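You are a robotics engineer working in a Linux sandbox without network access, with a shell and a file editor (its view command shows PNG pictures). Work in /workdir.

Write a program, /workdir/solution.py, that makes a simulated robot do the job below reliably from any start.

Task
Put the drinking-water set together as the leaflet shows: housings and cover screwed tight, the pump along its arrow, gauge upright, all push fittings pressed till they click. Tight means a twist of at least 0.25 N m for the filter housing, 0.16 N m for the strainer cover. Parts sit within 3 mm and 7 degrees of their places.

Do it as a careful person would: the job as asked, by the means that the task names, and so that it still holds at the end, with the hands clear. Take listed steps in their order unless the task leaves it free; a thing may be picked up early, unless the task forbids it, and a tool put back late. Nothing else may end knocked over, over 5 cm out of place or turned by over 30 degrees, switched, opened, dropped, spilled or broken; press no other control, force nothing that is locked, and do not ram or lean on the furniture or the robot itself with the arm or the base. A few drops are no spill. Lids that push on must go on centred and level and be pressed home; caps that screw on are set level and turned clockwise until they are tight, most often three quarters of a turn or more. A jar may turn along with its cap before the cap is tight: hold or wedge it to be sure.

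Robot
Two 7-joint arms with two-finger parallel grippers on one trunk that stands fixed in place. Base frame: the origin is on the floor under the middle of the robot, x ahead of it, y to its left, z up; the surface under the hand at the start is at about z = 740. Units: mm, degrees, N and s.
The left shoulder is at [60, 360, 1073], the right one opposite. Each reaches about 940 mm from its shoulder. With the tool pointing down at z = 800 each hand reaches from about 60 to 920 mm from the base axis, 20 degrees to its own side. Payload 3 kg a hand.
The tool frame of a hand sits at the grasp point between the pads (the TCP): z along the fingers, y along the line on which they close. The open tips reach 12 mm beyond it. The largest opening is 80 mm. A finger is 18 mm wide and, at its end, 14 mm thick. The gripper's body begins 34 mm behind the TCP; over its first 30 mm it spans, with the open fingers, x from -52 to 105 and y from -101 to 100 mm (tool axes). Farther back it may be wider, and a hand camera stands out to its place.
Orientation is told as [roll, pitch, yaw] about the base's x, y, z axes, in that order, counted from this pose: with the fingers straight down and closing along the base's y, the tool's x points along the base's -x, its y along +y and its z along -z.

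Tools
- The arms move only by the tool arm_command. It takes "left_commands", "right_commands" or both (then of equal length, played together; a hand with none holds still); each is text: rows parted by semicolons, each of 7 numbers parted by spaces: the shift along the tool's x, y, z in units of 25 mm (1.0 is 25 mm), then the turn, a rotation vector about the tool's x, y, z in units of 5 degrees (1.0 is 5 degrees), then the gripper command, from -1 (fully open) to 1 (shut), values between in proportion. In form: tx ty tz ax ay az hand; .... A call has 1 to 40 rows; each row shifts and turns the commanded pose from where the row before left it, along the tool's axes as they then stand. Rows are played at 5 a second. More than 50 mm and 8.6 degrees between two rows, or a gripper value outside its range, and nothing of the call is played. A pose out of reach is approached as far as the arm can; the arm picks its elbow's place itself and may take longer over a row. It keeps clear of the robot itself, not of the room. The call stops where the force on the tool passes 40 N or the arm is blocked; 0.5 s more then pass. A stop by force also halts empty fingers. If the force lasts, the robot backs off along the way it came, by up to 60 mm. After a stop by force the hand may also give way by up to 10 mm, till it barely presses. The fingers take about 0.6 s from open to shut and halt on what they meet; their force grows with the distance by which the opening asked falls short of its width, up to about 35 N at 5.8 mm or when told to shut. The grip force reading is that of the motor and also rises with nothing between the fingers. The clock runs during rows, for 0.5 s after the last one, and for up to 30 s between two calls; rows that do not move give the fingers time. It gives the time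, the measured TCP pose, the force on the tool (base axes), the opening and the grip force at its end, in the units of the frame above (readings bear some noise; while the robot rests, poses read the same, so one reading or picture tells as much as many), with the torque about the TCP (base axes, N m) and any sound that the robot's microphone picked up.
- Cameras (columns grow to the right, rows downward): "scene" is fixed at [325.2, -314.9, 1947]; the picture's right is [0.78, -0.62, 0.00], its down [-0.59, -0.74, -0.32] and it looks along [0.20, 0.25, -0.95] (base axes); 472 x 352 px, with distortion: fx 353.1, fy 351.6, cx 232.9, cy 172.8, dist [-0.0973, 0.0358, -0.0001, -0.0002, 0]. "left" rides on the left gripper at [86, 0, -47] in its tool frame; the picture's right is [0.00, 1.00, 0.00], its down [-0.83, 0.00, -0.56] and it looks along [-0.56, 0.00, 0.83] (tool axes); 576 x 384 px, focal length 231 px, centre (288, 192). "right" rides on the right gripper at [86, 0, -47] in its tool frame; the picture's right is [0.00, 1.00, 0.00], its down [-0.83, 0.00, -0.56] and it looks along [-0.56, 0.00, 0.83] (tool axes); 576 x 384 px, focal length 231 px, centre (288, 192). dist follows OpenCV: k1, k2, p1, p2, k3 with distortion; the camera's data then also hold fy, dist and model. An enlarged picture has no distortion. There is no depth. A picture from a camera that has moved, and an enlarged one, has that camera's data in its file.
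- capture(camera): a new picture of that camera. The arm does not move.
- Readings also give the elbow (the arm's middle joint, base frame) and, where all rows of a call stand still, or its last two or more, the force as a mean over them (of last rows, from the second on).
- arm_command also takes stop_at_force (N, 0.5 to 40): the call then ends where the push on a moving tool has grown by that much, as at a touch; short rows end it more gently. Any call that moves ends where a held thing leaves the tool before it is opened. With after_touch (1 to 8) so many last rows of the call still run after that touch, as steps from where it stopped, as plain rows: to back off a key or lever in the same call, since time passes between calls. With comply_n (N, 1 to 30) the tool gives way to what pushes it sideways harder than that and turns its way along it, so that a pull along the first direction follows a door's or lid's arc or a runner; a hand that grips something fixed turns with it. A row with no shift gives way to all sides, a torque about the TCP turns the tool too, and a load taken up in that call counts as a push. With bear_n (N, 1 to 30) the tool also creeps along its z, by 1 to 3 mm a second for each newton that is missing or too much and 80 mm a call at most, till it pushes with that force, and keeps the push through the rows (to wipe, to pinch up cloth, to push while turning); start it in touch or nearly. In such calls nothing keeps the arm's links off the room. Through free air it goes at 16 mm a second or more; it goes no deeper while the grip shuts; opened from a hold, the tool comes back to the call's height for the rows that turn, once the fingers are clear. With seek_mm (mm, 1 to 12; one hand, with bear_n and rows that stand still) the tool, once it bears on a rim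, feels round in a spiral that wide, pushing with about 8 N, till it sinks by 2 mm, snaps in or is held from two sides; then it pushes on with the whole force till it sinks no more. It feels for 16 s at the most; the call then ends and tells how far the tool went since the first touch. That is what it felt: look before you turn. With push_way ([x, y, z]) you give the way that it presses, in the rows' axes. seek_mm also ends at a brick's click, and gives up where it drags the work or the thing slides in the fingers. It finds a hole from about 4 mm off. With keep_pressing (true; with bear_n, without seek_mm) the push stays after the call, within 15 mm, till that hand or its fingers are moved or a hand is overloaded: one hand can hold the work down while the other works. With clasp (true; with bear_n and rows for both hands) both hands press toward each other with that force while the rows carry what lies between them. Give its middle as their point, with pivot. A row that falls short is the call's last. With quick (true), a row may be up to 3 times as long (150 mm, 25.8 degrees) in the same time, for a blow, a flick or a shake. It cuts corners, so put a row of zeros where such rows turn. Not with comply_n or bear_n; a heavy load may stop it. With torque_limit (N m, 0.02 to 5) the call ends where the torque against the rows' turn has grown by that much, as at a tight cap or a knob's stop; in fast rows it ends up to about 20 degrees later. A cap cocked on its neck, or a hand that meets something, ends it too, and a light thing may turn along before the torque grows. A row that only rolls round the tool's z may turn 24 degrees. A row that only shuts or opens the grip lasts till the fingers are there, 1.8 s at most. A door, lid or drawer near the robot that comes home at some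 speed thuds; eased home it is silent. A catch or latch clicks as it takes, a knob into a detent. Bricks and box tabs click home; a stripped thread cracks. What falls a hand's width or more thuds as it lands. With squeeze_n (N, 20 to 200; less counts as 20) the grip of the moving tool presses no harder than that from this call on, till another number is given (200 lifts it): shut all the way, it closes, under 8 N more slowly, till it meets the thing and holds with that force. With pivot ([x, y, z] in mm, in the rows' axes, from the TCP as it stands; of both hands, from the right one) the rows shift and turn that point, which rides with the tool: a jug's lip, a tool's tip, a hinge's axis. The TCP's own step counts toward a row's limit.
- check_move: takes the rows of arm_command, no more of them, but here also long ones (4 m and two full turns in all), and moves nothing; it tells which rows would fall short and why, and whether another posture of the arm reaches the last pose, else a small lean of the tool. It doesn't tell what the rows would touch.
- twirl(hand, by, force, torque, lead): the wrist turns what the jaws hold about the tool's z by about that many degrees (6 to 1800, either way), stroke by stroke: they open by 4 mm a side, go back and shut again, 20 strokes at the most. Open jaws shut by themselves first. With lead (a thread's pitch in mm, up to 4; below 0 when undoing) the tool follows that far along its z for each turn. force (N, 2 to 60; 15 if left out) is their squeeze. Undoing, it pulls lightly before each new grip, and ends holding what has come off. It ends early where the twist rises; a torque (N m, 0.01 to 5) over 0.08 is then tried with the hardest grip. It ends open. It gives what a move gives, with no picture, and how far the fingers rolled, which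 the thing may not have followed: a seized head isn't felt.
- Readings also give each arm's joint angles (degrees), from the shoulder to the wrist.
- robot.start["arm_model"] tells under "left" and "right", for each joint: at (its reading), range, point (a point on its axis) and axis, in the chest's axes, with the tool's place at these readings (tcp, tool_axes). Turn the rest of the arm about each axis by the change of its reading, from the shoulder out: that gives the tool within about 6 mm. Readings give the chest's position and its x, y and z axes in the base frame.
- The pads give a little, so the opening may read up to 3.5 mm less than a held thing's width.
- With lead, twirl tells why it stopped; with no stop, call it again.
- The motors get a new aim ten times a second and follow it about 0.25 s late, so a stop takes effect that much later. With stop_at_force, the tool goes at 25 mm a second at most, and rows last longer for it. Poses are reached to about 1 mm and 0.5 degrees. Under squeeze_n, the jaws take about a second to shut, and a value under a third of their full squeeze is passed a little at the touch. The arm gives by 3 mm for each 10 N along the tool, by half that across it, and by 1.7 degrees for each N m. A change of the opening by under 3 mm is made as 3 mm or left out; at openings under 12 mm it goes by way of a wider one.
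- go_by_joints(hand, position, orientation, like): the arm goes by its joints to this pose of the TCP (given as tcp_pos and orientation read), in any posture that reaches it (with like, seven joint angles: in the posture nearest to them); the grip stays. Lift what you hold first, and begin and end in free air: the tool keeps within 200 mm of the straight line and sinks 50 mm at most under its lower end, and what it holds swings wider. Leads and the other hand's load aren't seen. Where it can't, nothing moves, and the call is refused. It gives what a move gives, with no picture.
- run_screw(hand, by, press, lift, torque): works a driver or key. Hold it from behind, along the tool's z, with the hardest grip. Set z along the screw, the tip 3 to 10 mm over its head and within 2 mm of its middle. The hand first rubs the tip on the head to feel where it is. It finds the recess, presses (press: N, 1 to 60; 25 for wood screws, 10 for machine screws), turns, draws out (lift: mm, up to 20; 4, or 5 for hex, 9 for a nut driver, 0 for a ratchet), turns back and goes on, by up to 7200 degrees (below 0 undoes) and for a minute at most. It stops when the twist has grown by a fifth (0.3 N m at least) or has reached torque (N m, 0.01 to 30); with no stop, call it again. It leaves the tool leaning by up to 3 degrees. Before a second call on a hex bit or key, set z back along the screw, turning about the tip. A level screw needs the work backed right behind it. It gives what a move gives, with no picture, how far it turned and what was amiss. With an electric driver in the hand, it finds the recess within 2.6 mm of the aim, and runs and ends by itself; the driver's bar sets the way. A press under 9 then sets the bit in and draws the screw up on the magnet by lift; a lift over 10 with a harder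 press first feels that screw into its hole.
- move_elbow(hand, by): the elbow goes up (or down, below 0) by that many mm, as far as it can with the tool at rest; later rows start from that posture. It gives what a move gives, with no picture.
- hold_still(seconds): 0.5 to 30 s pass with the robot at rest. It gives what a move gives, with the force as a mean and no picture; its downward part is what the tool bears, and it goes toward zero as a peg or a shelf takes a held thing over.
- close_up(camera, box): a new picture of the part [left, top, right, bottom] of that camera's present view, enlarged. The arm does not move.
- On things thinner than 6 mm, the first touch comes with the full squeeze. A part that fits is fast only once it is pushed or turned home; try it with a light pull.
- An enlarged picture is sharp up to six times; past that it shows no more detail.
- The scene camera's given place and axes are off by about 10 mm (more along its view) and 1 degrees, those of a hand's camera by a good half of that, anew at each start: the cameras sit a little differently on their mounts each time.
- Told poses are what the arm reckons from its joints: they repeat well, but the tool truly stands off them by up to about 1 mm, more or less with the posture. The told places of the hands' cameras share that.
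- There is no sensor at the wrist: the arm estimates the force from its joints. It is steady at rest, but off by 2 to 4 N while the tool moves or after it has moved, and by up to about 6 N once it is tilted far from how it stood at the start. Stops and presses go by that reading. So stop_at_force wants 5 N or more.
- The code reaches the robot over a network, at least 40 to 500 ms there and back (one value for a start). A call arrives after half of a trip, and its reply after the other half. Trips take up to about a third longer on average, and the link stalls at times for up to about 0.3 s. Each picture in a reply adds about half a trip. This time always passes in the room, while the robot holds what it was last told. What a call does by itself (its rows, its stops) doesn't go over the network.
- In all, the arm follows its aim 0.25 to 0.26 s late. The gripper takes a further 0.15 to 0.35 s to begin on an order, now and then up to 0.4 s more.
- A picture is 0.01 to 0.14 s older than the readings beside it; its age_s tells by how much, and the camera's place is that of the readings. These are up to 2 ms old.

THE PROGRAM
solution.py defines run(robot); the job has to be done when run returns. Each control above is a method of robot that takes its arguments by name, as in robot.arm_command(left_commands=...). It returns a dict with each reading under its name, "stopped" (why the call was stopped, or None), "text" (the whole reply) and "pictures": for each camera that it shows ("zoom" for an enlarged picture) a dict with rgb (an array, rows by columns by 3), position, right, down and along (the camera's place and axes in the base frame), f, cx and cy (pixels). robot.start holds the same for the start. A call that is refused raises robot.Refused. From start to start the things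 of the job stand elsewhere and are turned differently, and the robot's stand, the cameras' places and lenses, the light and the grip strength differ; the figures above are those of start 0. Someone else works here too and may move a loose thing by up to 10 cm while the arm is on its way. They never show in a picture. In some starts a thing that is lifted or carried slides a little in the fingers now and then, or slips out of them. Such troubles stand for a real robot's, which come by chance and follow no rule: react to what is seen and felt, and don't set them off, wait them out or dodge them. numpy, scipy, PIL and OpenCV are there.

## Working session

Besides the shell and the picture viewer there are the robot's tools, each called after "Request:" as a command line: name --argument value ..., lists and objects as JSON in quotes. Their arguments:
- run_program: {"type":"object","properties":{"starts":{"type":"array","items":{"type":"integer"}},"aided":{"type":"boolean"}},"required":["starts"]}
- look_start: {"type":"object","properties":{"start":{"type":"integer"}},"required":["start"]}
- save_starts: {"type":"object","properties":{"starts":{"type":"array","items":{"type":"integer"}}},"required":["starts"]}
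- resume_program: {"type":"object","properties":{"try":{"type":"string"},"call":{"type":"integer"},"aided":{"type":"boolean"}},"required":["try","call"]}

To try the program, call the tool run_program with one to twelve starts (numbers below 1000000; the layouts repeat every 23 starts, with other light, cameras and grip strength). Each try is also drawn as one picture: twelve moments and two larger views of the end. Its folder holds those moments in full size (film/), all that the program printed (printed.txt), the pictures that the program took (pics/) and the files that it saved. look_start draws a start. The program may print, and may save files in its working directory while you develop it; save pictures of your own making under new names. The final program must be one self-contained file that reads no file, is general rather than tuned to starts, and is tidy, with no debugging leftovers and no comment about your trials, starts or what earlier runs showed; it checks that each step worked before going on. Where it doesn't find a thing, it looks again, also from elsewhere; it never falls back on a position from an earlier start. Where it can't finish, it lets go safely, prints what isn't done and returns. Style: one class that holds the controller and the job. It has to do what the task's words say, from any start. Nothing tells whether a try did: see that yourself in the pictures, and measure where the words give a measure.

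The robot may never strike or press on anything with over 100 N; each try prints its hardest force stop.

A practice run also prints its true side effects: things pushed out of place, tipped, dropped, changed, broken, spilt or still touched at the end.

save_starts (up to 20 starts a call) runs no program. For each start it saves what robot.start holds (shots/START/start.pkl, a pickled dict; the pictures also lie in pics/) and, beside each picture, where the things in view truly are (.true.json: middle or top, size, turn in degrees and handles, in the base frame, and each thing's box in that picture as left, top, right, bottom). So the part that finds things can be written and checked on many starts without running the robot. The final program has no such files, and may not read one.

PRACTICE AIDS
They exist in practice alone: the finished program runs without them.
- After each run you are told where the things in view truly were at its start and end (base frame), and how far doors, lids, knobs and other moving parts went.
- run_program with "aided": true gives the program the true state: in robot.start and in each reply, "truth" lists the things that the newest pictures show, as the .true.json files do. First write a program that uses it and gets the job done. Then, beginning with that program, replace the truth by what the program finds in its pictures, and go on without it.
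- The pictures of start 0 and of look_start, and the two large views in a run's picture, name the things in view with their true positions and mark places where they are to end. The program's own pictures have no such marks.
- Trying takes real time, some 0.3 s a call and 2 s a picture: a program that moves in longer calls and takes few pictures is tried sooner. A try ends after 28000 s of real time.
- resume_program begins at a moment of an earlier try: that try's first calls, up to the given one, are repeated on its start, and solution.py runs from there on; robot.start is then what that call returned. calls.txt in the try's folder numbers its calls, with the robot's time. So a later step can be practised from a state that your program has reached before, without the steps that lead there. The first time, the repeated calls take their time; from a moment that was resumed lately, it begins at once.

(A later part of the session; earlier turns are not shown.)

```bash
cd /workdir && cat src/40_find.py src/50_arm.py
```

```text
# ---------------------------------------------------------------- finding things

# How far a pose may be off its guess, as shifts and turns: of a camera's mount, a resting thing and a leaning one.
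MOUNT_SPREAD, ROUGH, ASKEW = (7, 7, 7, 0.6, 0.6, 0.6), (3, 3, 0.6, 0.2, 0.2, 5), (3, 3, 3, 7, 7, 7)
COLOURS = ["grey", "red", "orange", "wood", "blue", "green", "white", "black", "clear", "paper", "steel"]
GRID_STEP = 3.0
# Ways in which a thing may have slid or swung between the pads, in the tool's axes.
SLIDES = np.array([(x, 0, z, 0, 0, 0) for x, z in ((0, 0), (8, 0), (-8, 0), (0, 8), (-5, 15), (-14, 7))]
                  + [(0, 0, 0, 0, lean, 0) for lean in (12, -12)])


def plan_view(view, height, low, high):
    """The picture as laid on a level, rows along x and columns along y; where it is valid; the points."""
    xs, ys = (np.arange(a, b, GRID_STEP) for a, b in zip(low, high))
    points = np.stack([*np.meshgrid(xs, ys, indexing="ij"), np.full((len(xs), len(ys)), height)], -1)
    spots = pixels(view, points).astype(np.float32)
    valid = in_picture(view, spots) & (cv2.remap(covered(view, view.blockers), spots, None, cv2.INTER_NEAREST) == 0)
    return cv2.remap(view.rgb, spots, None, cv2.INTER_LINEAR), valid, points


def fill(image, spots, value):
    spots = np.clip(spots, -4000, 4000)
    cv2.fillConvexPoly(image, cv2.convexHull(np.round(spots * 8).astype(np.int32)), value, shift=3)


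def covered(view, blockers):
    """The pixels that blockers (solids and their pose) cover."""
    mask = np.zeros(view.rgb.shape[:2], np.uint8)
    for solids, frame in blockers:
        for solid in solids:
            fill(mask, pixels(view, carry(frame, solid.corners)), 1)
    return mask


def find_plate(view):
    """A first guess of the plate's pose, from its pale outline and the dark frame of its tray."""
    plan, valid, points = plan_view(view, PLATE_TOP, (380, -600), (960, 500))
    pale = np.where(valid, np.log(plan.min(2) + 20), np.nan)
    grid = np.stack([*np.meshgrid(*[np.arange(-75, 76) * GRID_STEP] * 2, indexing="ij"), np.zeros((151, 151))], -1)
    rises, best, frame = {}, 0.0, None
    for axis, sign in product((0, 1), (-1, 1)):
        change = np.nan_to_num(np.roll(pale, sign, axis) - np.roll(pale, -sign, axis))
        rises[axis, sign] = cv2.dilate(np.clip(change, 0, 0.15), np.ones((4, 4)))
    for yaw in range(-16, 17, 2):
        score = 0
        for centre, half in (((0, 0), PLATE.solids[0].half[:2]), ((FRONT, 0), (23, 44))):
            local = (grid @ turn(yaw * Z))[..., :2] - centre
            for (axis, sign), rise in rises.items():
                line = np.abs(sign * local[..., axis] - half[axis]) < GRID_STEP / 2
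                line &= np.abs(local[..., 1 - axis]) < half[1 - axis]
                score = score + cv2.filter2D(rise, -1, np.float32(line) / line.sum(), borderType=cv2.BORDER_CONSTANT)
        if score.max() > best:
            best, frame = score.max(), pose(points.reshape(-1, 3)[score.argmax()], turn(yaw * Z))
    return frame


def fit_plate(view, guess):
    """The plate's pose near a rough guess; None if it doesn't show there."""
    fit = fit_pose([view], PLATE, guess, (10, 10, 6, 0.7, 0.7, 1.2), spans=(20, 10, 5, 3), guesses=1500)
    return fit if fit.score > 0.42 else None


def calibrate(views, plate):
    """The plate's pose and the error of a camera's mount, from views of the plate from several sides."""
    good = [(view, fit) for view in views if (fit := fit_plate(view, plate))]
    if len(good) < 3:
        return None

    def arrange(values, view):
        return plate @ nudge(values[:6]), view.told @ nudge(values[6:])

    def misses(values):
        gaps = [carry(inverse(arrange(values, view)[1]) @ arrange(values, view)[0], PLATE.hull[:8])
                - carry(inverse(view.camera) @ fit.frame, PLATE.hull[:8]) for view, fit in good]
        return np.r_[np.ravel(gaps) / 2, values / spread]

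    spread = np.r_[20, 20, 0.5, 0.1, 0.1, 3, MOUNT_SPREAD]
    rough = least_squares(misses, np.zeros(12)).x
    fit = fit_edges([view for view, _ in good], PLATE, arrange, spread, spans=(4, 3, 2), start=rough, guesses=0)
    return Record(plate=plate @ nudge(fit.values[:6]), mount=nudge(fit.values[6:]))


def resting(model, axes, middle, level):
    """The pose of a shape with these axes that rests on a level, its middle over a point."""
    place = np.append(middle[:2] - (axes @ model.middle)[:2], level - (model.hull @ axes[2]).min())
    return pose(place, axes)


def ramp(values, low, high):
    return np.clip((values - low) / (high - low), 0, 1)


def blur(image, width):
    return cv2.GaussianBlur(image, (0, 0), width)


def table_tones(tones, bare, grid):
    """The tones that the bare table would show at each pixel of a coarse grid, under its uneven light."""
    u, v = np.moveaxis(grid / grid[-1, -1] * 2 - 1, -1, 0)
    terms = np.stack([u ** i * v ** j for i in range(5) for j in range(5 - i)], -1)
    table = usual = np.median(tones[bare] if bare.sum() > 20 else tones.reshape(-1, 3), 0)
    for leeway in (3, 2, 1.5, 1, 1, 1, 1):
        weight = (bare * np.exp(-(((tones - table) / (0.2, 0.03, 0.04) / leeway) ** 2).sum(-1)))[..., None]
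        weighted = (terms * weight).reshape(-1, terms.shape[-1]).T
        matrix = weighted @ terms.reshape(weighted.T.shape) + 0.1 * np.eye(len(weighted))
        smooth = usual + terms @ np.linalg.solve(matrix, weighted @ (tones - usual).reshape(-1, 3))
        table = smooth + blur((tones - smooth) * weight, 6) / (blur(weight, 6)[..., None] + 0.02)
    return table


def colour_shares(tones, fixtures, plate):
    """For each colour, how much each pixel is of it (0 to 1), from its lightness, redness and blueness."""
    light, a, b = np.moveaxis(tones, -1, 0)
    vivid, red = np.hypot(a, b), ramp(a + 3 * b, -0.1, 0.15) * ramp(a, 0.3, 0.55)
    streaks = blur(np.abs(light - blur(light, 2)), 2)
    teal = blur(np.clip(-a - 0.25 * np.maximum(b, 0), -0.02, 0.08), 1.5)
    teal += np.clip(streaks - 1.3 * np.percentile(streaks, 30), 0, 0.012) * ramp(teal, -0.002, 0.006)
    relief = light - fixtures * np.median(np.append(light[plate], 0))
    unlike = ramp(np.abs(relief) + 1.5 * vivid + 3 * streaks, 0.2, 0.45)
    bright = np.where(fixtures, 0.5 + 0.5 * unlike * ramp(relief, -0.05, 0.1), ramp(light, 0.05, 0.28))
    return dict(grey=np.full_like(a, 0.5),
                red=red,
                orange=ramp(a, 0.2, 0.42) * ramp(-b, 0.15, 0.35) * (1 - red),
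                wood=ramp(a, 0.09, 0.17) * ramp(-b, 0.15, 0.25) * (1 - red),
                blue=ramp(b - a, 0.3, 0.55) * ramp(-a, 0.05, 0.2) * ramp(b, 0.1, 0.25),
                green=ramp(-a, 0.12, 0.25) * ramp(-b, 0.12, 0.25),
                white=bright * ramp(vivid, 0.2, 0.12),
                black=ramp(-np.minimum(light, relief + 0.15), 0.25, 0.5) * ramp(vivid, 0.55, 0.35),
                clear=ramp(teal, 0.008, 0.03) * ramp(np.abs(light), 0.6, 0.4) * ramp(vivid, 0.35, 0.25),
                paper=ramp(a - b, 0.04, 0.1) * ramp(vivid, 0.35, 0.25),
                steel=unlike * ramp(a - b, 0.3, 0.15))


def paint(view, bench):
    """Gives a view, for each pixel, how much it is of each colour (-1 to 1), judged against the bare table.

    The view's blockers are the fingers, then the plate, then the other fixtures.
    """
    logs = np.log(blur(view.rgb, 0.8) + 8)
    tones = np.stack([logs.mean(2), logs[..., 0] - logs[..., 1], logs[..., 2] - logs[..., 1]], -1)
    small, size = cv2.resize(tones, None, fx=0.125, fy=0.125, interpolation=cv2.INTER_NEAREST), tones.shape[1::-1]
    grid = np.stack(np.meshgrid(*(np.arange(n) * 8 for n in small.shape[1::-1])), -1)
    ground = on_level(view, grid, TABLE)[..., :2]
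    over = np.uint8(np.all((ground > bench[0]) & (ground < bench[1]), -1))
    fingers, plate, fixtures = (covered(view, view.blockers[part]) > 0 for part in np.s_[:1, 1:2, 1:])
    view.free = (cv2.resize(over, size, interpolation=cv2.INTER_NEAREST) > 0) & ~fingers
    table = cv2.resize(table_tones(small, (view.free & ~fixtures)[::8, ::8], grid), size)
    shares = colour_shares(tones - table, fixtures, plate)
    view.colours, view.known = np.float32(np.stack([shares[colour] for colour in COLOURS]) * 2 - 1), []


def render(view, model, frame, size, corner=(0, 0), scale=1.0):
    """The number of the colour that a shape shows in each pixel of a part of the picture; 255 beside it."""
    image = np.full(size[::-1], 255, np.uint8)
    eye = carry(inverse(frame), view.camera[:3, 3])
    for i in np.argsort([-norm(solid.centre - eye) for solid in model.solids]):
        marks = [mark for mark in model.marks if mark.bearer == i and (eye[2] - mark.corners[0, 2]) * mark.facing > 0]
        for face in [model.solids[i]] + marks:
            colour = face.colour.replace("pale", "grey" if abs(frame[2, 2]) > 0.8 else "white")
            fill(image, (pixels(view, carry(frame, face.corners)) - corner) * scale, COLOURS.index(colour))
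    return image


def evidence(views, model, frame):
    """How far the colours speak for a shape at a pose: in mm2 of its seen area, and as a share of that area."""
    gains, areas = 0.0, 0.0
    for view in views:
        spots = pixels(view, carry(frame, model.hull))
        scale = view.f / max((carry(frame, model.middle) - view.camera[:3, 3]) @ view.camera[:3, 2], 30)
        border = int(min(2 + 4 * scale, 25))
        low = np.maximum(spots.min(0).astype(int) - border, 0)
        high = np.minimum(spots.max(0).astype(int) + border + 1, view.rgb.shape[1::-1])
        window = slice(low[1], high[1]), slice(low[0], high[0])
        if np.any(high - low < 4) or not view.free[window].any():
            continue
        labels, free = render(view, model, frame, high - low, low), view.free[window]
        inside = np.uint8(labels < 255)
        counts = np.bincount((labels * inside).ravel(), minlength=len(COLOURS))
        counts[0] = 0
        if not counts.any():
            continue
        colours = view.colours[(slice(None), *window)]
        weights = (np.minimum(np.sqrt(counts.max() / np.maximum(counts, 1)), 3) * (counts > 0))[labels * inside] * free
        around = (cv2.dilate(inside, np.ones((2 * border - 1,) * 2)) > cv2.dilate(inside, np.ones((3, 3)))) & free
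        marks = np.take_along_axis(colours, (labels * inside)[None], 0)[0]
        spill = np.maximum(colours[counts > 0].max(0)[around], 0).sum()
        gains += ((marks * weights).sum() - 0.7 * spill) / max(scale, 1.0) ** 2
        areas += weights[marks != 0].sum() / max(scale, 1.0) ** 2
    return Record(gain=gains, share=gains / (areas + 0.1 * model.reach ** 2))


def top_points(model, axes):
    """Points on the upper side of a resting shape, counted from its middle's foot, and their colours."""
    frame = resting(model, axes, np.zeros(2), 0)
    above = Record(camera=pose(1e4 * Z, DOWN), f=1e4, centre=np.array([150.0, 150.0]))
    labels = render(above, model, frame, (300, 300))
    inner = (cv2.erode(labels, np.ones((3, 3))) == cv2.dilate(labels, np.ones((3, 3)))) & (labels > 0) & (labels < 255)
    spots = np.random.default_rng(0).permutation(np.argwhere(inner))[:40]
    columns = on_level(above, spots[:, ::-1], 0)[:, None] + np.arange(120, 0, -1)[:, None] * Z
    first = np.argmax(distance_to(model.solids, carry(inverse(frame), columns)) < 0.5, 1)
    return columns[np.arange(len(spots)), first], labels[tuple(spots.T)]


def colour_layer(views, grid, colour, height):
    """How much the points of a grid on a level look of a colour, on average over the views."""
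    total, seen = 0, 0
    for view in views:
        spots = np.float32(pixels(view, np.dstack([grid, np.full(grid.shape[:2], height)])))
        free = cv2.remap(np.float32(view.free), spots, None, cv2.INTER_NEAREST)
        total, seen = total + free * cv2.remap(view.colours[colour], spots, None, cv2.INTER_LINEAR), seen + free
    return total / np.maximum(seen, 1)


def rough_poses(layer, grid, sort, rest, level, count):
    """The poses on a grid at which the colours of a resting thing's upper side show best, at so many places."""
    model, repeats = sort.shape, sort.spins if abs(rest[2, 2]) > 0.99 else 1
    (points, labels), (rows, columns, _) = top_points(model, rest), grid.shape
    layers = [layer(label, level + height) for label, height in zip(labels, np.round(points[:, 2] / 5) * 5)]
    best, yaws, frames = np.zeros((rows, columns)), np.zeros((rows, columns)), []
    for yaw in np.arange(0, 360 / repeats, np.clip(500 / model.reach, 3, 15)):
        shifts = np.round(points @ turn(-yaw * Z) / GRID_STEP).astype(int) + (len(layers[0]) - rows) // 2
        score = sum(shares[i:i + rows, j:j + columns] for (i, j, _), shares in zip(shifts, layers)) / len(points)
        yaws[score > best], best = yaw, np.maximum(score, best)
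    best[shoulder_distance(grid) >= 960] = 0
    while count and best.max() >= 0.05:
        cell = np.unravel_index(best.argmax(), best.shape)
        frames += [resting(model, turn((yaws[cell] + back) * Z) @ rest, grid[cell], level)
                   for back in (0, 180)[:1 + (repeats == 1)]]
        best[norm(grid - grid[cell]) < 0.6 * model.reach] = 0
        count -= 1
    return frames


def search(views, sort, rests, level, area, askew):
    """Poses within the arms' range at which the views' colours speak for a thing of that sort."""
    model, count, found = sort.shape, 2 if askew else 5, []
    grid = np.stack(np.meshgrid(*(np.arange(a, b, GRID_STEP) for a, b in zip(*area)), indexing="ij"), -1)

    @cache
    def layer(colour, height):
        return np.pad(colour_layer(views, grid, colour, height), int(model.reach / GRID_STEP) + 2)

    for rest in rests:
        guesses = [frame for frame in rough_poses(layer, grid, sort, rest, level, 3 * count)
                   if askew or gap(views[0], model, frame) > -9]
        guesses.sort(key=lambda frame: -evidence(views, model, frame).share)
        hits = (climb(views, model, frame, askew) for frame in guesses)
        found += islice((hit for hit in hits if gap(views[0], model, hit.frame) > -6 - 4 * askew), count)
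    return [hit for hit in found if hit.share > 0.1]


def gap(view, model, frame):
    """How far a shape at a pose keeps from the view's blockers and known things."""
    points = np.maximum(carry(frame, model.hull), (-np.inf, -np.inf, TABLE + 11))
    return min(distance_to(solids, carry(inverse(place), points)).min() for solids, place in view.blockers + view.known)


def climb(views, model, frame, askew=False):
    """Shifts and turns a resting pose, and with askew lifts and tilts it, for as long as its colours fit better."""
    best = evidence(views, model, frame)
    for size in (5.0, 2.0):
        for stride in np.diag(np.repeat([size, 60 * size / model.reach], 3))[([0, 1, 5] + [2, 3, 4] * askew) * 2]:
            for way in (stride, -stride):
                for _ in range(8):
                    about = pose(carry(frame, model.middle))
                    moved = about @ nudge(way) @ inverse(about) @ frame
                    mark = evidence(views, model, moved)
                    if mark.gain <= best.gain + 1:
                        break
                    frame, best = moved, mark
    return altered(best, frame=frame)


def on_table(sort, frame):
    """A measured pose, raised if it lies under the table's top."""
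    return shifted(frame, max(0, TABLE - carry(frame, sort.shape.hull)[:, 2].min()) * Z)


def fit_part(views, sort, frame, spread, spans=(5, 2.5, 1.5), **options):
    return fit_pose(views, sort.shape, frame, spread, spans=spans, contrast=5 if sort.shape.clear else 12, **options)


def best_of(fits):
    return max(fits, key=lambda fit: fit.score)


def fit_twins(views, sort, frame, spread, **options):
    """The best fit near a pose and, for a thing that is easily taken for its reverse, the best reversed one."""
    def fit_near(guess):
        return fit_part(views, sort, guess, spread, **options)

    if sort.twin is None:
        return [fit_near(frame)]
    slides = (0, -4, 4) if sort.shape.clear and abs(frame[2, 2]) < 0.5 else (0,)
    fits = [best_of(fit_near(twin @ pose(slide * Z)) for slide in slides) for twin in (frame, frame @ sort.twin)]
    return [best_of([own, fit_near(other.frame @ sort.twin)]) for own, other in (fits, fits[::-1])]


def fit_held(view, sort, tool, in_hand, lead):
    """The best fit of a held thing: as it was taken, slid in the fingers, or reversed, against which lead speaks."""
    options = dict(axes=tool[:3, :3], pivot=tool[:3, 3])
    skew, slides = (1, SLIDES[:3]) if sort is RING else (4, SLIDES)
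    firm = fit_twins([view], sort, tool @ in_hand, (1.2, 0.7, 1.2, 0.5, 1, 0.5),
                     spans=(3, 2, 1.5), guesses=100, **options)
    slid = best_of(fit_part([view], sort, tool @ nudge(slide) @ in_hand, (5, 0.7, 5, skew, 7, skew),
                            spans=(10, 5, 2.5, 1.5), guesses=1500, **options) for slide in slides)
    return (firm[0], slid, firm[-1])[np.argmax([firm[0].score, slid.score - 0.055, firm[-1].score - 0.04 - lead])]


def fit_hanging(view, seat):
    """The best fit of a ring that has caught on its head with one side."""
    frames = [pose(seat[:3, 3] + 10.5 * Z, turn(21 * axis)) for axis in circle(1, (0, 0, 0), count=12)]
    return best_of(fit_part([view], RING, frame, (1.5, 1.5, 1.5, 4, 4, 0.1), guesses=100) for frame in frames)


def face_label(view, frame):
    """A gauge's pose, turned to where the blue label shows on its dial."""
    ring = np.array([circle(radius, (0, 0, 39), count=120) for radius in (11.5, 12.7, 14)])
    red, _, blue = cv2.remap(view.rgb, np.float32(pixels(view, carry(frame, ring))), None, cv2.INTER_LINEAR).mean(0).T
    blueness = np.maximum(blue - red - np.median(blue - red) - 10, 0) ** 2
    return frame @ pose(axes=turn(heading(-blueness @ ring[1]) * Z)) if blueness.sum() > 1000 else frame


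def merit(hit):
    return hit.share + 1.5 * hit.score


def match(views, sort, rests, level, area, askew=False):
    """The pose that colours and edges speak for most, and whether it is beyond doubt; None if nothing fits.

    With askew, the thing may lie on or against another one.
    """
    hits, spread = search(views, sort, rests, level, area, askew), ASKEW if askew else ROUGH
    for hit in hits:
        fit = fit_part(views, sort, hit.frame, spread, (6, 3), guesses=1500 if askew else 100)
        hit.frame, hit.score, hit.askew = fit.frame, fit.score, askew
        if sort.shape.clear:
            hit.sure = hit.score > 0.2 and hit.share > min(0.45, 0.8 - hit.score)
        else:
            hit.sure = hit.score > 0.31 and hit.share > 0.66 - hit.score
    best = max(hits, key=merit, default=None)
    if best:
        fits = fit_twins(views, sort, best.frame, spread, guesses=100)[:1 + sort.shape.clear]
        best.frame = on_table(sort, max(fits, key=lambda fit: fit.score + 0.02 * fit.frame[2, 2]).frame)
    return best


def find_leaflet(views, plate):
    """The leaflet's pose; it leans somewhere behind the plate."""
    guesses = [plate @ pose((x, y, TABLE - PLATE_TOP), LEAFLET.rests[0])
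               for x in range(100, 360, 40) for y in range(-240, 241, 40)]
    fits = (fit_part(views, LEAFLET, guess, (20, 25, 0.1, 0.1, 0.1, 8), (50, 20, 8, 3), guesses=600)
            for guess in guesses)
    return max(fits, key=lambda fit: fit.score + 0.2 * evidence(views, LEAFLET.shape, fit.frame).share)


def set_aside(views, solids, frame):
    """Keeps the pixels of a known thing out of later searches."""
    for view in views:
        view.known.append((solids, frame))
        view.free &= cv2.dilate(covered(view, [(solids, frame)]), np.ones((3, 3))) == 0


# ---------------------------------------------------------------- the arms

HANDS, SIDES = ["left", "right"], {"left": -1, "right": 1}
SHOULDERS = {"left": np.array([60.0, 360.0, 1073.0]), "right": np.array([60.0, -360.0, 1073.0])}
UPPER_ARM, FOREARM = np.array([82.5, 0, 316]), np.array([-82.5, 0, 384])
WRIST_OFFSET, HAND_LENGTH, STRETCH = 88.0, 207.0, 717.5
LIMITS = np.array([[-164, -99, -164, 33, -164, -33, -209], [164, 99, 164, 174, 164, 179, 119]], float)
EASY_JOINTS, EASY_RANGE = np.array([0, 15, 0, 105, 0, 65, -45]), np.array([110, 90, 60, 100, 100, 90, 190])


def shoulder_distance(spots):
    """How far spots of the table are from under the nearer shoulder."""
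    return np.min([norm(spots - shoulder[:2]) for shoulder in SHOULDERS.values()], 0)


def about(axis, angles):
    """Rotation matrices about y (axis 1) or z (axis 2)."""
    radians = np.radians(angles)
    result = np.zeros(np.shape(angles) + (3, 3))
    a, b = (axis + 1) % 3, (axis + 2) % 3
    result[..., axis, axis] = 1
    result[..., a, a] = result[..., b, b] = np.cos(radians)
    result[..., b, a], result[..., a, b] = np.sin(radians), -np.sin(radians)
    return result


def arm_at(hand, joints):
    """The elbow, the wrist and the tool's pose at given joint readings."""
    q = np.moveaxis(joints * np.where(np.arange(7) % 2, 1, SIDES[hand]), -1, 0)
    upper = about(2, q[0]) @ about(1, q[1]) @ about(2, q[2])
    lower = upper @ about(1, q[3])
    last = lower @ about(2, q[4]) @ about(1, q[5])
    elbow = SHOULDERS[hand] + upper @ UPPER_ARM
    wrist = elbow + lower @ FOREARM
    return Record(elbow=elbow, wrist=wrist,
                  tool=pose(wrist + last @ (-WRIST_OFFSET, 0, HAND_LENGTH), last @ about(2, q[6])))


def reach_left(tools):
    """For each hand and tool pose, how much farther the arm could stretch."""
    shoulders = np.array([carry(inverse(tools), shoulder) for shoulder in SHOULDERS.values()])
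    return STRETCH - np.hypot(norm(shoulders[..., :2]) - WRIST_OFFSET, shoulders[..., 2] + HAND_LENGTH)


def posture(hand, tools, like=None):
    """For each tool pose the easiest joint readings, or those most like others, and their strain (inf: no reach)."""
    tools = np.reshape(tools, (-1, 1, 4, 4))
    seventh = np.arange(LIMITS[0, 6] + 8, LIMITS[1, 6] - 5, 5.0)
    last = tools[..., :3, :3] @ about(2, -SIDES[hand] * seventh)
    back = SHOULDERS[hand] - tools[..., :3, 3] + last @ (-WRIST_OFFSET, 0, HAND_LENGTH)
    x, y, z = np.moveaxis((back[..., None] * last).sum(-2), -1, 0)
    cosine = (norm(back) ** 2 - norm(UPPER_ARM) ** 2 - norm(FOREARM) ** 2) / (2 * norm(UPPER_ARM) * norm(FOREARM))
    fourth = np.degrees(np.arccos(np.clip(cosine, -1, 1))) + angle_between(UPPER_ARM, FOREARM)
    u, _, w = np.moveaxis(-FOREARM - about(1, -fourth) @ UPPER_ARM, -1, 0)
    swing = np.degrees(np.arcsin(np.clip(-y / u, -1, 1)))
    options = []
    for fifth in (swing, wrap(180 - swing)):
        sixth = wrap(np.degrees(np.arctan2(u * np.cos(np.radians(fifth)), w) - np.arctan2(x, z)) - 70) + 70
        upper = last @ about(1, -sixth) @ about(2, -fifth) @ about(1, -fourth)
        first, third = heading(upper[..., 2]), heading(upper[..., 2, :] * (-1, 1, 1))
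        flip = np.abs(first) + np.abs(third) > 180
        second = np.degrees(np.arccos(np.clip(upper[..., 2, 2], -1, 1))) * (1 - 2 * flip)
        first, third = (SIDES[hand] * wrap(angle + 180 * flip) for angle in (first, third))
        joints = np.stack([first, second, third, fourth, SIDES[hand] * fifth, sixth, seventh + 0 * x], -1)
        room = np.minimum(joints - LIMITS[0], LIMITS[1] - joints)
        elbow_rise = upper[..., 2, :] @ UPPER_ARM + 0.45 * back[..., 2]
        strain = (((joints - EASY_JOINTS) / EASY_RANGE) ** 2 + 3 * ramp(room, 25, 0) ** 2).sum(-1)
        strain += 3 * ramp(elbow_rise, 150, 0) ** 2
        possible = (np.abs(y) < np.abs(u)) & (room.min(-1) > 2) & (elbow_rise > 0)
        options.append((joints, np.where(possible, strain, np.inf)))
    joints, strain = (np.concatenate(part, 1) for part in zip(*options))
    choice = strain if like is None else 0.2 * strain + (((joints - np.reshape(like, (-1, 1, 7))) / 40) ** 2).sum(-1)
    best = np.arange(len(tools)), choice.argmin(1)
    return Record(joints=joints[best], strain=strain[best])


def rows_through(poses, stride, swing=8.0):
    """The shifts and turns of command rows that lead straight from each pose to the next."""
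    rows = []
    for start, end in zip(poses, poses[1:]):
        shift, twist = end[:3, 3] - start[:3, 3], turn_of(start[:3, :3].T @ end[:3, :3])
        count = int(max(1, np.ceil(norm(shift) / stride), np.ceil(norm(twist) / swing)))
        for i in range(count):
            axes = start[:3, :3] @ turn(twist * i / count)
            rows.append([*(axes.T @ shift / count / 25), *(twist / count / 5)])
    return rows


def rows_text(rows):
    return "; ".join(" ".join(f"{value:.4f}" for value in row) for row in rows)


def straight_pieces(places):
    """The ends of the fewest like pieces of a way, none of which bulges or sags much."""
    for count in (1, 2, 3, 4, 6):
        ends = np.linspace(0, len(places) - 1, count + 1).astype(int)
        pieces = [places[a:b + 1] for a, b in zip(ends, ends[1:])]
        bulge = max(norm(piece - np.linspace(piece[0], piece[-1], len(piece))).max() for piece in pieces)
        sag = max(piece[[0, -1], 2].min() - piece[:, 2].min() for piece in pieces)
        if bulge < 160 and sag < 35:
            break
    return ends[1:]


CAMERA_TILT, FOCAL, PICTURE = 34.2, 231.0, np.array([576, 384])
CAMERA = pose((86, 0, -47), turn(-CAMERA_TILT * Y) @ turn(90 * Z))


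def looking(point, bearing, slant, distance, above=10.0):
    """The tool pose whose camera sees a point from a bearing and a slant, so many degrees above its middle."""
    axes = turn(bearing * Z) @ turn((CAMERA_TILT - above - slant) * Y) @ DOWN
    eye = np.asarray(point, float) + turn(bearing * Z) @ turn(-slant * Y) @ (distance * Z)
    return pose(eye - axes @ CAMERA[:3, 3], axes)
```

```bash
cd /workdir && cat src/60_room.py
```

```text
# ---------------------------------------------------------------- room for the hand

MAP_CORNER, MAP_CELL, MAP_SIZE = np.array([100.0, -900.0]), 2.0, (600, 900)
MARGINS, MARGIN_COSTS = (2, 4, 8, 16), (np.inf, 2.0, 1.0, 0.3)
# What one more carry costs, and a spot at the table's front edge; how far the arm has to be able to rise from a grasp.
LEG_COST, EDGE_COST, LIFT = 5.0, 1.5, 110.0


def height_maps(things, floor=TABLE, filled=None):
    """The heights of the things' tops, for each margin once, raised and widened by it.

    Posts and sockets that go into or round the thing filled are left out.
    """
    heights = np.zeros(MAP_SIZE, np.float32)
    for thing in things:
        back = inverse(thing.frame)
        for solid in thing.sort.solids:
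            corners = carry(thing.frame, solid.corners)
            top = np.append(corners.mean(0)[:2], corners[:, 2].max())
            if filled and distance_to(filled.sort.solids, carry(inverse(filled.frame), top)) < 0:
                continue
            bounds = (np.array([corners.min(0), corners.max(0)])[:, :2] - MAP_CORNER) // MAP_CELL
            low, high = np.clip(bounds + [[0], [2]], 0, MAP_SIZE).astype(int)
            window = heights[low[0]:high[0], low[1]:high[1]]
            cells = MAP_CORNER + MAP_CELL * (low + np.moveaxis(np.indices(window.shape), 0, -1))
            enter, leave = crossing(solid, carry(back, np.insert(cells, 2, top[2], axis=2)), -back[:3, 2])
            window[:] = np.maximum(window, (top[2] - enter) * (enter < leave))
    discs = [cv2.getStructuringElement(cv2.MORPH_ELLIPSE, (int(2 * margin / MAP_CELL) + 1,) * 2) for margin in MARGINS]
    return [np.maximum(cv2.dilate(heights, disc) + margin / 2, floor) for disc, margin in zip(discs, MARGINS)]


def headroom(maps, points):
    """For each map and each set of points, how far the set stays over the map."""
    cells = np.clip(np.rint((points[..., :2] - MAP_CORNER) / MAP_CELL), 0, np.array(MAP_SIZE) - 1).astype(np.int32)
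    index = cells[..., 0] * MAP_SIZE[1] + cells[..., 1]
    return np.array([(points[..., 2] - heights.ravel()[index]).min(-1) for heights in maps])


def band(profile, low, high, spacing, axis=1):
    """Points on the skin of a profile that is drawn out along a main axis."""
    corners = np.array(profile, float)
    rim = np.vstack([np.linspace(a, b, int(np.ceil(norm(b - a) / spacing)), endpoint=False)
                     for a, b in zip(corners, np.roll(corners, 1, 0))])
    return np.vstack([np.insert(rim, axis, at, axis=1)
                      for at in np.linspace(low, high, int(np.ceil((high - low) / spacing)) + 1)])


# Points on the skin of a finger, of the rest of the hand with its camera, and of the lower half of a unit ball.
FINGER = np.vstack([band([(x, z) for x, _, z in solid.corners[[0, 1, 5, 4]]], *solid.corners[[0, 2], 1], 7)
                    for solid in finger_solids(0)[3:]])
PALM = np.vstack([band([(-20, -34), (20, -34), (20, -55), (-20, -55)], -102, 102, 11),
                  band([(-22, -70), (22, -70), (25, -118), (-25, -118)], -102, 102, 17),
                  band([(46, 12), (23, 104), (-23, 104), (-46, 12),
                        (-43, -20), (-24, -41), (0, -47), (24, -41), (43, -20)], -160, -104, 14, axis=2),
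                  band([(-52, -45), (-20, -45), (-20, -85), (-52, -85)], -17, 17, 12),
                  band([(100, -52), (112, -71), (93, -85), (20, -102), (20, -90), (76, -66)], -17, 17, 12),
                  *(circle(49, (0, 0, z), count=12) for z in (-180, -205, -230, -260, -290))])
BOWL = np.vstack([circle(np.cos(dip), (0, 0, -np.sin(dip)), count=count)
                  for dip, count in ((0, 12), (0.7, 10), (1.3, 4))])


def hand_points(tools, *openings):
    """Points on the hand at tool poses, with the fingers at each of the openings."""
    fingers = [carry(tools, FINGER * (1, side, 1)) + side * np.reshape(opening, (-1, 1, 1)) / 2 * tools[:, None, :3, 1]
               for opening in openings for side in (-1, 1)]
    return np.concatenate([carry(tools, PALM)] + fingers, 1)


def wrist_points(arm):
    """Points on the lower side of the wrist and the forearm."""
    forearm = arm.elbow - arm.wrist
    return np.concatenate([(arm.wrist + share * forearm)[:, None] + radius * BOWL
                           for share, radius in ((0, 85), (0.3, 75), (0.6, 75))], 1)


def backed_off(tools, distance=35.0):
    """Tool poses drawn back as steeply as the fingers can slide off what is between them."""
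    return shifted(tools, distance * unit(Z - tools[..., 2:3, 1] * tools[..., :3, 1]))


def awkwardness(tools):
    """What speaks against tool poses that lean far or have the camera below the fingers."""
    tilts = angle_between(tools[:, :3, 2], -Z)
    return (tilts / 75) ** 2 + 6 * ramp(tilts, 50, 80) + np.maximum(-tools[:, 2, 0], 0)


def tool_costs(maps, tools, widths, openings):
    """For each hand and tool pose how awkward it is to come down there; inf where it can't be done."""
    widths, openings = (np.broadcast_to(values, len(tools)) for values in (widths, openings))
    costs = np.where(reach_left(tools) > 0, awkwardness(tools), np.inf)
    for part in batches(np.isfinite(costs).any(0)):
        touching = headroom(maps, hand_points(tools[part], widths[part], openings[part])) < 1
        costs[:, part] += np.where(touching.T, MARGIN_COSTS, 0).max(1)
    for part in batches(np.isfinite(costs).any(0) & (np.abs(tools[:, 2, 1]) > 0.1)):
        touching = headroom(maps[:1], hand_points(backed_off(tools[part]), openings[part]))[0] < 1
        costs[:, part] += np.where(touching, np.inf, 0)
    for cost, hand in zip(costs, SIDES):
        for lift in (0, LIFT):
            for part in batches(np.isfinite(cost)):
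                stance = posture(hand, shifted(tools[part], lift * Z))
                clear = headroom(maps[-1:], wrist_points(arm_at(hand, stance.joints)))[0] > 0
                cost[part] += np.where(clear, 0.25 * stance.strain, np.inf)
    return costs


def batches(chosen, size=1000):
    numbers = np.flatnonzero(chosen)
    return [numbers[first:first + size] for first in range(0, len(numbers), size)]


def plan_route(maps, hand, joints, tool, openings, load):
    """Joint readings along the lowest way by the joints to over a tool pose; None if no way is clear.

    The way begins over the tool's present place. load: the points of a held thing in the tool's frame.
    """
    start = arm_at(hand, joints).tool
    levels = np.arange(min(start[2, 3], tool[2, 3]), 1150, 20.0)
    ends = [posture(hand, shifted(end, np.maximum(levels - end[2, 3], 0)[:, None] * Z), like)
            for end, like in ((start, joints), (tool, posture(hand, tool).joints))]
    for level, first, last, strain in zip(levels, ends[0].joints, ends[1].joints, ends[0].strain + ends[1].strain):
        path = np.linspace(joints if level <= start[2, 3] else first, last, 37)
        arm = arm_at(hand, path)
        points = np.concatenate([hand_points(arm.tool, *openings), wrist_points(arm), carry(arm.tool, load)], 1)
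        if np.isfinite(strain) and headroom(maps[-1:], points).min() > 12:
            return path
    return None


# ---------------------------------------------------------------- planning

def misgivings(tools, failed):
    """What speaks against tool poses that are like some that have failed."""
    probes = [(0, 50, 0), (0, -50, 0), (0, 0, -100)]
    return sum(4 * ramp(norm(carry(tools, probes) - carry(tool, probes)).max(-1), 30, 8) for tool in failed)


def hold_costs(maps, sort, holds, frames, steepest, letting_go=False, failed=()):
    """For a thing at each of the poses and each mode (a hand and a hold): the cost and the tool's pose.

    steepest: how far the line on which the jaws close may slope.
    """
    spins = pose(axes=about(2, np.arange(sort.spins) * 360 / sort.spins))
    tools = frames[:, None, None] @ spins @ np.array([hold.frame for hold in holds])[:, None]
    slopes = np.abs(tools[..., 2, 1])
    usable = (slopes < steepest) & (tools[..., 2, 2] < -0.2)
    jaws = [(hold.release - 9, hold.release) if letting_go else (hold.width, hold.opening) for hold in holds]
    widths, openings, extras = np.c_[jaws, [hold.cost for hold in holds]][np.nonzero(usable)[1]].T
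    costs = np.full((len(SIDES),) + usable.shape, np.inf)
    costs[:, usable] = (tool_costs(maps, tools[usable], widths, openings)
                        + extras / 2 + 6 * slopes[usable] + misgivings(tools[usable], failed))
    tools = np.take_along_axis(tools[None], costs.argmin(-1)[..., None, None, None], 3)[:, :, :, 0]
    return Record(costs=np.hstack(costs.min(-1)), tools=np.concatenate(tools, 1))


def body_points(thing):
    """Points a little inside a resting thing's skin."""
    points = carry(thing.frame, np.vstack([outline(thing.sort.shape, 1e4 * axis)[0] for axis in (X, Y)]))
    return points - 4 * unit((points - middle_of(thing)) * (1, 1, 0)) + 3 * Z


def evolve(judge, ranges, count, keep, shares, seed=0):
    """The judge's verdict on the samples with the lowest marks. In each round the best stray by a share of a range."""
    (low, high), random = np.transpose(ranges), np.random.default_rng(seed)
    samples = random.uniform(low, high, (count, len(low)))
    for share in shares:
        marks = np.concatenate([judge(samples[part]).marks for part in batches(np.ones(len(samples)))])
        best = samples[np.argsort(marks)[:keep]]
        samples = np.vstack([best, np.clip(random.normal(np.repeat(best, 9, 0), share * (high - low)), low, high)])
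    return judge(best)


def crowding(gaps):
    """What speaks against gaps that fall short."""
    return 3 * np.sqrt(np.maximum(-gaps, 0)).sum(0)


def odd_pick(maps, thing, lengthwise):
    """The best grasp of a lying round thing at any place, lean and roll, also askew, so that the jaws turn it."""
    own, skin = height_maps([thing], floor=0)[:1], carry(inverse(thing.frame), body_points(thing))
    body, down = max(thing.sort.solids, key=lambda solid: (solid.half[0], solid.half[2])), heading(-thing.frame[2])
    if lengthwise:
        width, radius = 2 * thing.sort.shape.middle[2], thing.sort.solids[0].radii[0]
        ranges = [(width / 2,) * 2, (90, 90), (-radius - 8, radius + 8), (-15, 15)]
    else:
        width, radius, room = 2 * body.half[0], 0, body.half[2] - 0.3 * body.half.min()
        ranges = [(body.centre[2] - room, body.centre[2] + room), (25, 155), (0, 0), (-30, 30)]
    ranges += [(down - 32, down + 32), (0, 11), (-6, 6), (width + 7, min(width + 24, 80)), (-1, 1)]

    def judge(samples):
        height, lean, sideways, skew, spin, offset, aside, openings, flip = samples.T
        axes = about(1, -lean) @ DOWN @ about(2, 180 * (flip > 0) + 90 * lengthwise)
        frames = pose(axes=about(2, spin)) @ pose(np.c_[-offset, sideways, height], axes)
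        tools = thing.frame @ frames
        tools = pose(tools[:, :3, 3] + aside[:, None] * tools[:, :3, 1] * (1, 1, 0), about(2, skew) @ tools[:, :3, :3])
        points = hand_points(tools, openings, width)
        gaps = np.array([headroom(maps[:1], points)[0] - 2, headroom(own, hand_points(tools, openings))[0] - 1,
                         headroom(maps[:1], carry(tools @ inverse(frames), skin))[0], reach_left(tools).max(0) - 3])
        depth = 12 * np.sin(np.radians(lean)) + 9 * np.abs(np.cos(np.radians(lean))) - offset
        bite = np.minimum(depth, 9 - np.abs(sideways)) + radius
        flaws = (5 * ramp(bite, 9, 1) ** 2 + np.abs(skew) / 10 + np.abs(aside) / 6
                 + np.abs(height - body.centre[2]) / 40 + 6 * np.abs(tools[:, 2, 1]) + misgivings(tools, thing.failed))
        return Record(marks=flaws + awkwardness(tools) + 2 * (headroom(maps[1:2], points)[0] < 1) + crowding(gaps),
                      flaws=np.where(gaps.min(0) > -0.5, flaws, np.inf), tools=tools, frames=frames, openings=openings)

    best = evolve(judge, ranges, 5000, 150, (0.15, 0.1, 0.06, 0.04, 0.02, 0.01, 0))
    costs = tool_costs(maps, best.tools, width, best.openings) + best.flaws + 1
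    i = costs.min(0).argmin()
    hold = altered(thing.sort.holds[0], frame=best.frames[i], width=width, opening=best.openings[i],
                   release=min(width + 10, best.openings[i]), cost=4.0)
    return Record(hold=hold, costs=costs[:, i], tool=best.tools[i])


def pick_costs(others, thing, thorough=True):
    """The holds for taking a thing and, for each mode, the cost and the tool's pose."""
    sort, maps = thing.sort, height_maps(others)
    usual = hold_costs(maps, sort, sort.holds, thing.frame[None], 0.55, failed=thing.failed)
    odd = Record(hold=sort.holds[0], costs=np.inf, tool=np.eye(4))
    if thorough and usual.costs.min() > 3.5 and sort.spins == ROUND and abs(thing.frame[2, 2]) < 0.3:
        ways = (False, True)[:1 + (sort.shape.middle[2] < 36)]
        odd = min((odd_pick(maps, thing, lengthwise) for lengthwise in ways), key=lambda pick: pick.costs.min())
    ends = len(sort.holds) * np.array([1, 2])
    return Record(holds=sort.holds + [odd.hold], costs=np.insert(usual.costs[0], ends, odd.costs),
                  tools=np.insert(usual.tools[0], ends, odd.tool, 0))


def pick_cost(others, thing, thorough=True):
    return pick_costs(others, thing, thorough).costs.min()


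def lay_poses(maps, sort, count=12):
    """Poses in which a thing may be put down on the roomiest spots of the table."""
    room = cv2.distanceTransform(np.uint8(maps[0] <= TABLE), cv2.DIST_L2, 5)[::5, ::5] * MAP_CELL
    grid = MAP_CORNER + 5 * MAP_CELL * np.moveaxis(np.indices(room.shape), 0, -1)
    near = (grid[..., 0] > 380) & (shoulder_distance(grid) < 700) & (np.abs(grid[..., 1]) < 480)
    appeal = np.where(near & (room > min(sort.shape.reach, 45) + 22),
                      np.minimum(room, 100) - 0.2 * norm(grid - (520, 0)), -np.inf)
    frames = []
    while count and np.isfinite(appeal.max()):
        cell = np.unravel_index(appeal.argmax(), appeal.shape)
        for rest in sort.rests[:sort.lays]:
            repeats = sort.spins if abs(rest[2, 2]) > 0.99 else 1
            frames += [resting(sort.shape, turn(yaw * Z) @ rest, grid[cell], TABLE)
                       for yaw in np.arange(0, 360 / repeats, 30)]
        appeal[norm(grid - grid[cell]) < 80] = -np.inf
        count -= 1
    return np.array(frames).reshape(-1, 4, 4)


def plan_leg(others, sort, holds, starting, goal, lay=False):
    """The next carry on the cheapest way to the goal; None if there is no way.

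    starting: what it costs to begin in each mode. With lay, this carry has to end on the table.
    """
    final = hold_costs(height_maps(others, filled=Record(sort=sort, frame=goal)), sort, holds, goal[None], 0.55,
                       letting_go=True)
    onward, direct = np.full(len(starting), np.inf), final.costs[0] + (np.inf if lay else 0)
    if (starting + direct).min() > starting.min() + LEG_COST:
        maps = height_maps(others)
        spots = lay_poses(maps, sort)
        laid = hold_costs(maps, sort, holds, spots, 0.2)
        laid.costs += EDGE_COST * ramp(carry(spots, sort.shape.middle)[:, :1], 500, 380)
        regrasp = LEG_COST * (3 if sort is GAUGE else 1)
        for _ in range(3 if len(spots) else 0):
            remaining = (laid.costs + np.minimum(final.costs[0], onward)).min(1) + regrasp
            onward = (laid.costs + remaining[:, None]).min(0)
    total = starting + np.minimum(direct, onward)
    mode = total.argmin()
    if not np.isfinite(total[mode]):
        return None
    hold, last = holds[mode % len(holds)], direct[mode] <= onward[mode]
    tool = final.tools[0, mode] if last else laid.tools[(laid.costs[:, mode] + remaining).argmin(), mode]
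    return Record(cost=total[mode], mode=mode, hand=HANDS[mode // len(holds)], hold=hold, last=last,
                  target=tool @ inverse(hold.frame))


# Points on a pad, and for each its zone: the middle (0, 1), the rim (2) and just beyond it (3).
PAD = np.array([(x, 0, z) for x in (-11.5, -7.5, -5, 0, 5, 7.5, 11.5) for z in (-10.5, -6.5, -4, 2, 8, 10.5, 14.5)])
PAD_ZONES = np.abs(np.indices((7, 7)) - 3).max(0).ravel()


def pinch(solids, tools):
    """For tool poses in a thing's frame: the middle and width of what the pads meet, and the flaws of that pinch."""
    enter, leave = np.moveaxis([crossing(solid, carry(tools, PAD), tools[:, None, :3, 1]) for solid in solids], 1, 0)
    near, far = np.where(enter < leave, enter, 99).min(0), np.where(enter < leave, leave, -99).max(0)
    core, pad, beyond = (np.maximum(far - near, 0)[:, PAD_ZONES <= zone].max(1) for zone in (1, 2, 3))
    first, last = near[:, PAD_ZONES <= 2].min(1), far[:, PAD_ZONES <= 2].max(1)
    width = np.maximum(last - first, 0)
    flaws = 1.5 * (beyond - pad) + 4 * ramp(pad - core, 0, 8) + (width - pad) / 3 + 4 * ramp(pad, 5, 0) + 9 * (pad == 0)
    return (first + last) / 2, width, flaws


def plan_pluck(others, thing):
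    """Any pinch by which a thing can be lifted out of a tight place; None if there is none."""
    body, hull = RING_WALL if thing.sort is RING else thing.sort, hull_of(thing)
    maps, own = height_maps(others), height_maps([Record(sort=body, frame=thing.frame)], floor=0)[:1]
    ranges = [*zip(hull.min(0), hull.max(0) + 12 * Z), (-55, 55), (-55, 55), (-200, 200), (6, 20)]

    def judge(samples):
        place, tilt, yaw, slack = samples[:, :3], samples[:, 3:6] * (1, 1, 0), samples[:, 5], samples[:, 6]
        tools = pose(place, turn(tilt) @ about(2, yaw) @ DOWN)
        centre, widths, flaws = pinch(body.solids, inverse(thing.frame) @ tools)
        tools, openings = shifted(tools, centre[:, None] * tools[:, :3, 1]), np.minimum(widths + slack, 80)
        fingers = np.concatenate([hand_points(backed_off(tools, back), openings) for back in (0, 12)], 1)
        slope = np.abs(tools[:, 2, 1])
        gaps = np.array([headroom(maps[:1], fingers)[0] - 2, headroom(maps[:1], hand_points(tools, widths))[0] - 2,
                         headroom(own, fingers)[0], reach_left(tools).max(0) - 3, 50 * (0.6 - slope)])
        flaws += norm(tools[:, :3, 3] - middle_of(thing)) / 25 + 3 * slope + 6 / slack + misgivings(tools, thing.failed)
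        return Record(marks=flaws + awkwardness(tools) + crowding(gaps), tools=tools, widths=widths, openings=openings,
                      flaws=np.where((gaps.min(0) > -0.5) & (flaws < 14), flaws, np.inf))

    best = evolve(judge, ranges, 12000, 300, (0.12, 0.1, 0.08, 0.06, 0.04, 0.03, 0.02, 0.01, 0), len(thing.failed))
    costs = tool_costs(maps, best.tools, best.widths, best.openings) + best.flaws
    side, i = np.unravel_index(costs.argmin(), costs.shape)
    hold = Record(frame=inverse(thing.frame) @ best.tools[i], width=best.widths[i], opening=best.openings[i], shut=0.0,
                  leeway=max(best.widths[i] - 2, 3))
    return Record(hand=HANDS[side], tool=best.tools[i], hold=hold) if np.isfinite(costs.min()) else None


def pushers(thing, way):
    """Tool poses, each with an opening, from which the fingers push a thing one way."""
    middle, tall, own = middle_of(thing), hull_of(thing)[:, 2].max() - TABLE, height_maps([thing], floor=0)[:1]
    bearings = [heading(middle - shoulder) for shoulder in SHOULDERS.values()]
    bearings = [0, *bearings, *(bearing + wrap(4 * (heading(way) - bearing)) / 4 for bearing in bearings)]
    stances = product(np.unique(np.round(bearings)), (0, 12, 22, 30, 38), range(0, 360, 90))
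    axes = np.array([turn(bearing * Z) @ turn(-tilt * Y) @ DOWN @ turn(yaw * Z) for bearing, tilt, yaw in stances])
    track = middle * (1, 1, 0) + np.arange(-96, 50, 3.0)[:, None] * way
    for opening, height in product((0.0, 80.0), (2.5, 0.3 * tall, 0.55 * tall)):
        levels = TABLE + height - hand_points(pose(axes=axes), opening)[..., 2].min(1)
        for tools in pose(track + levels[:, None, None] * Z, axes[:, None]):
            gaps = headroom(own, hand_points(tools, opening))[0]
            about_to_touch = (np.minimum(gaps[:-7], gaps[1:-6]) > 0) & (gaps[2:-5] <= 0) & (gaps[7:] < -8)
            yield from ((tool, opening) for tool in tools[np.flatnonzero(about_to_touch)])


def push_ways(others, thing, distances):
    """The ways in which a thing can usefully be pushed, each with the cost of taking it after each distance."""
    sort, maps, body = thing.sort, height_maps(others), body_points(thing)
    for axis in thing.frame[:3, :3].T[np.abs(thing.frame[2, :3]) < 0.5]:
        rolls = sort.spins == ROUND and abs(axis @ thing.frame[:3, 2]) + abs(thing.frame[2, 2]) < 0.5
        for way in unit(np.outer((1, -1), axis * (1, 1, 0))):
            free = np.minimum.accumulate(headroom(maps[:1], body + distances[:, None, None] * way)[0]) > 0
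            costs = np.full(len(distances), np.inf)
            for i in np.flatnonzero(free)[1::2]:
                pushed = Record(sort=sort, frame=shifted(thing.frame, distances[i] * way), failed=[])
                costs[i] = pick_cost(others, pushed, thorough=False) + distances[i] / 30 + 3 * rolls
            if np.isfinite(costs.min()):
                yield way, costs


def plan_push(others, thing):
    """A straight push with the fingers that leaves a thing where it can be taken; None if there is none."""
    maps, distances, pushes = height_maps(others), np.arange(10, 220, 10.0), []
    for way, later in push_ways(others, thing, distances):
        for tool, opening in pushers(thing, way):
            if headroom(maps[:1], hand_points(tool[None], opening)).min() < 1:
                continue
            path = shifted(tool, np.append(0, distances + 7)[:, None] * way)
            costs = np.maximum.accumulate(tool_costs(maps, path, opening, opening), 1)[:, 1:] + later
            costs += opening / 40 + 10 * np.abs(tool[:3, :2].T @ way).min()
            side, i = np.unravel_index(costs.argmin(), costs.shape)
            if np.isfinite(costs.min()):
                pushes.append(Record(cost=costs.min(), hand=HANDS[side], opening=opening, tool=tool, end=path[i + 1],
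                                     target=shifted(thing.frame, distances[i] * way)))
    return min(pushes, key=lambda push: push.cost, default=None)
```

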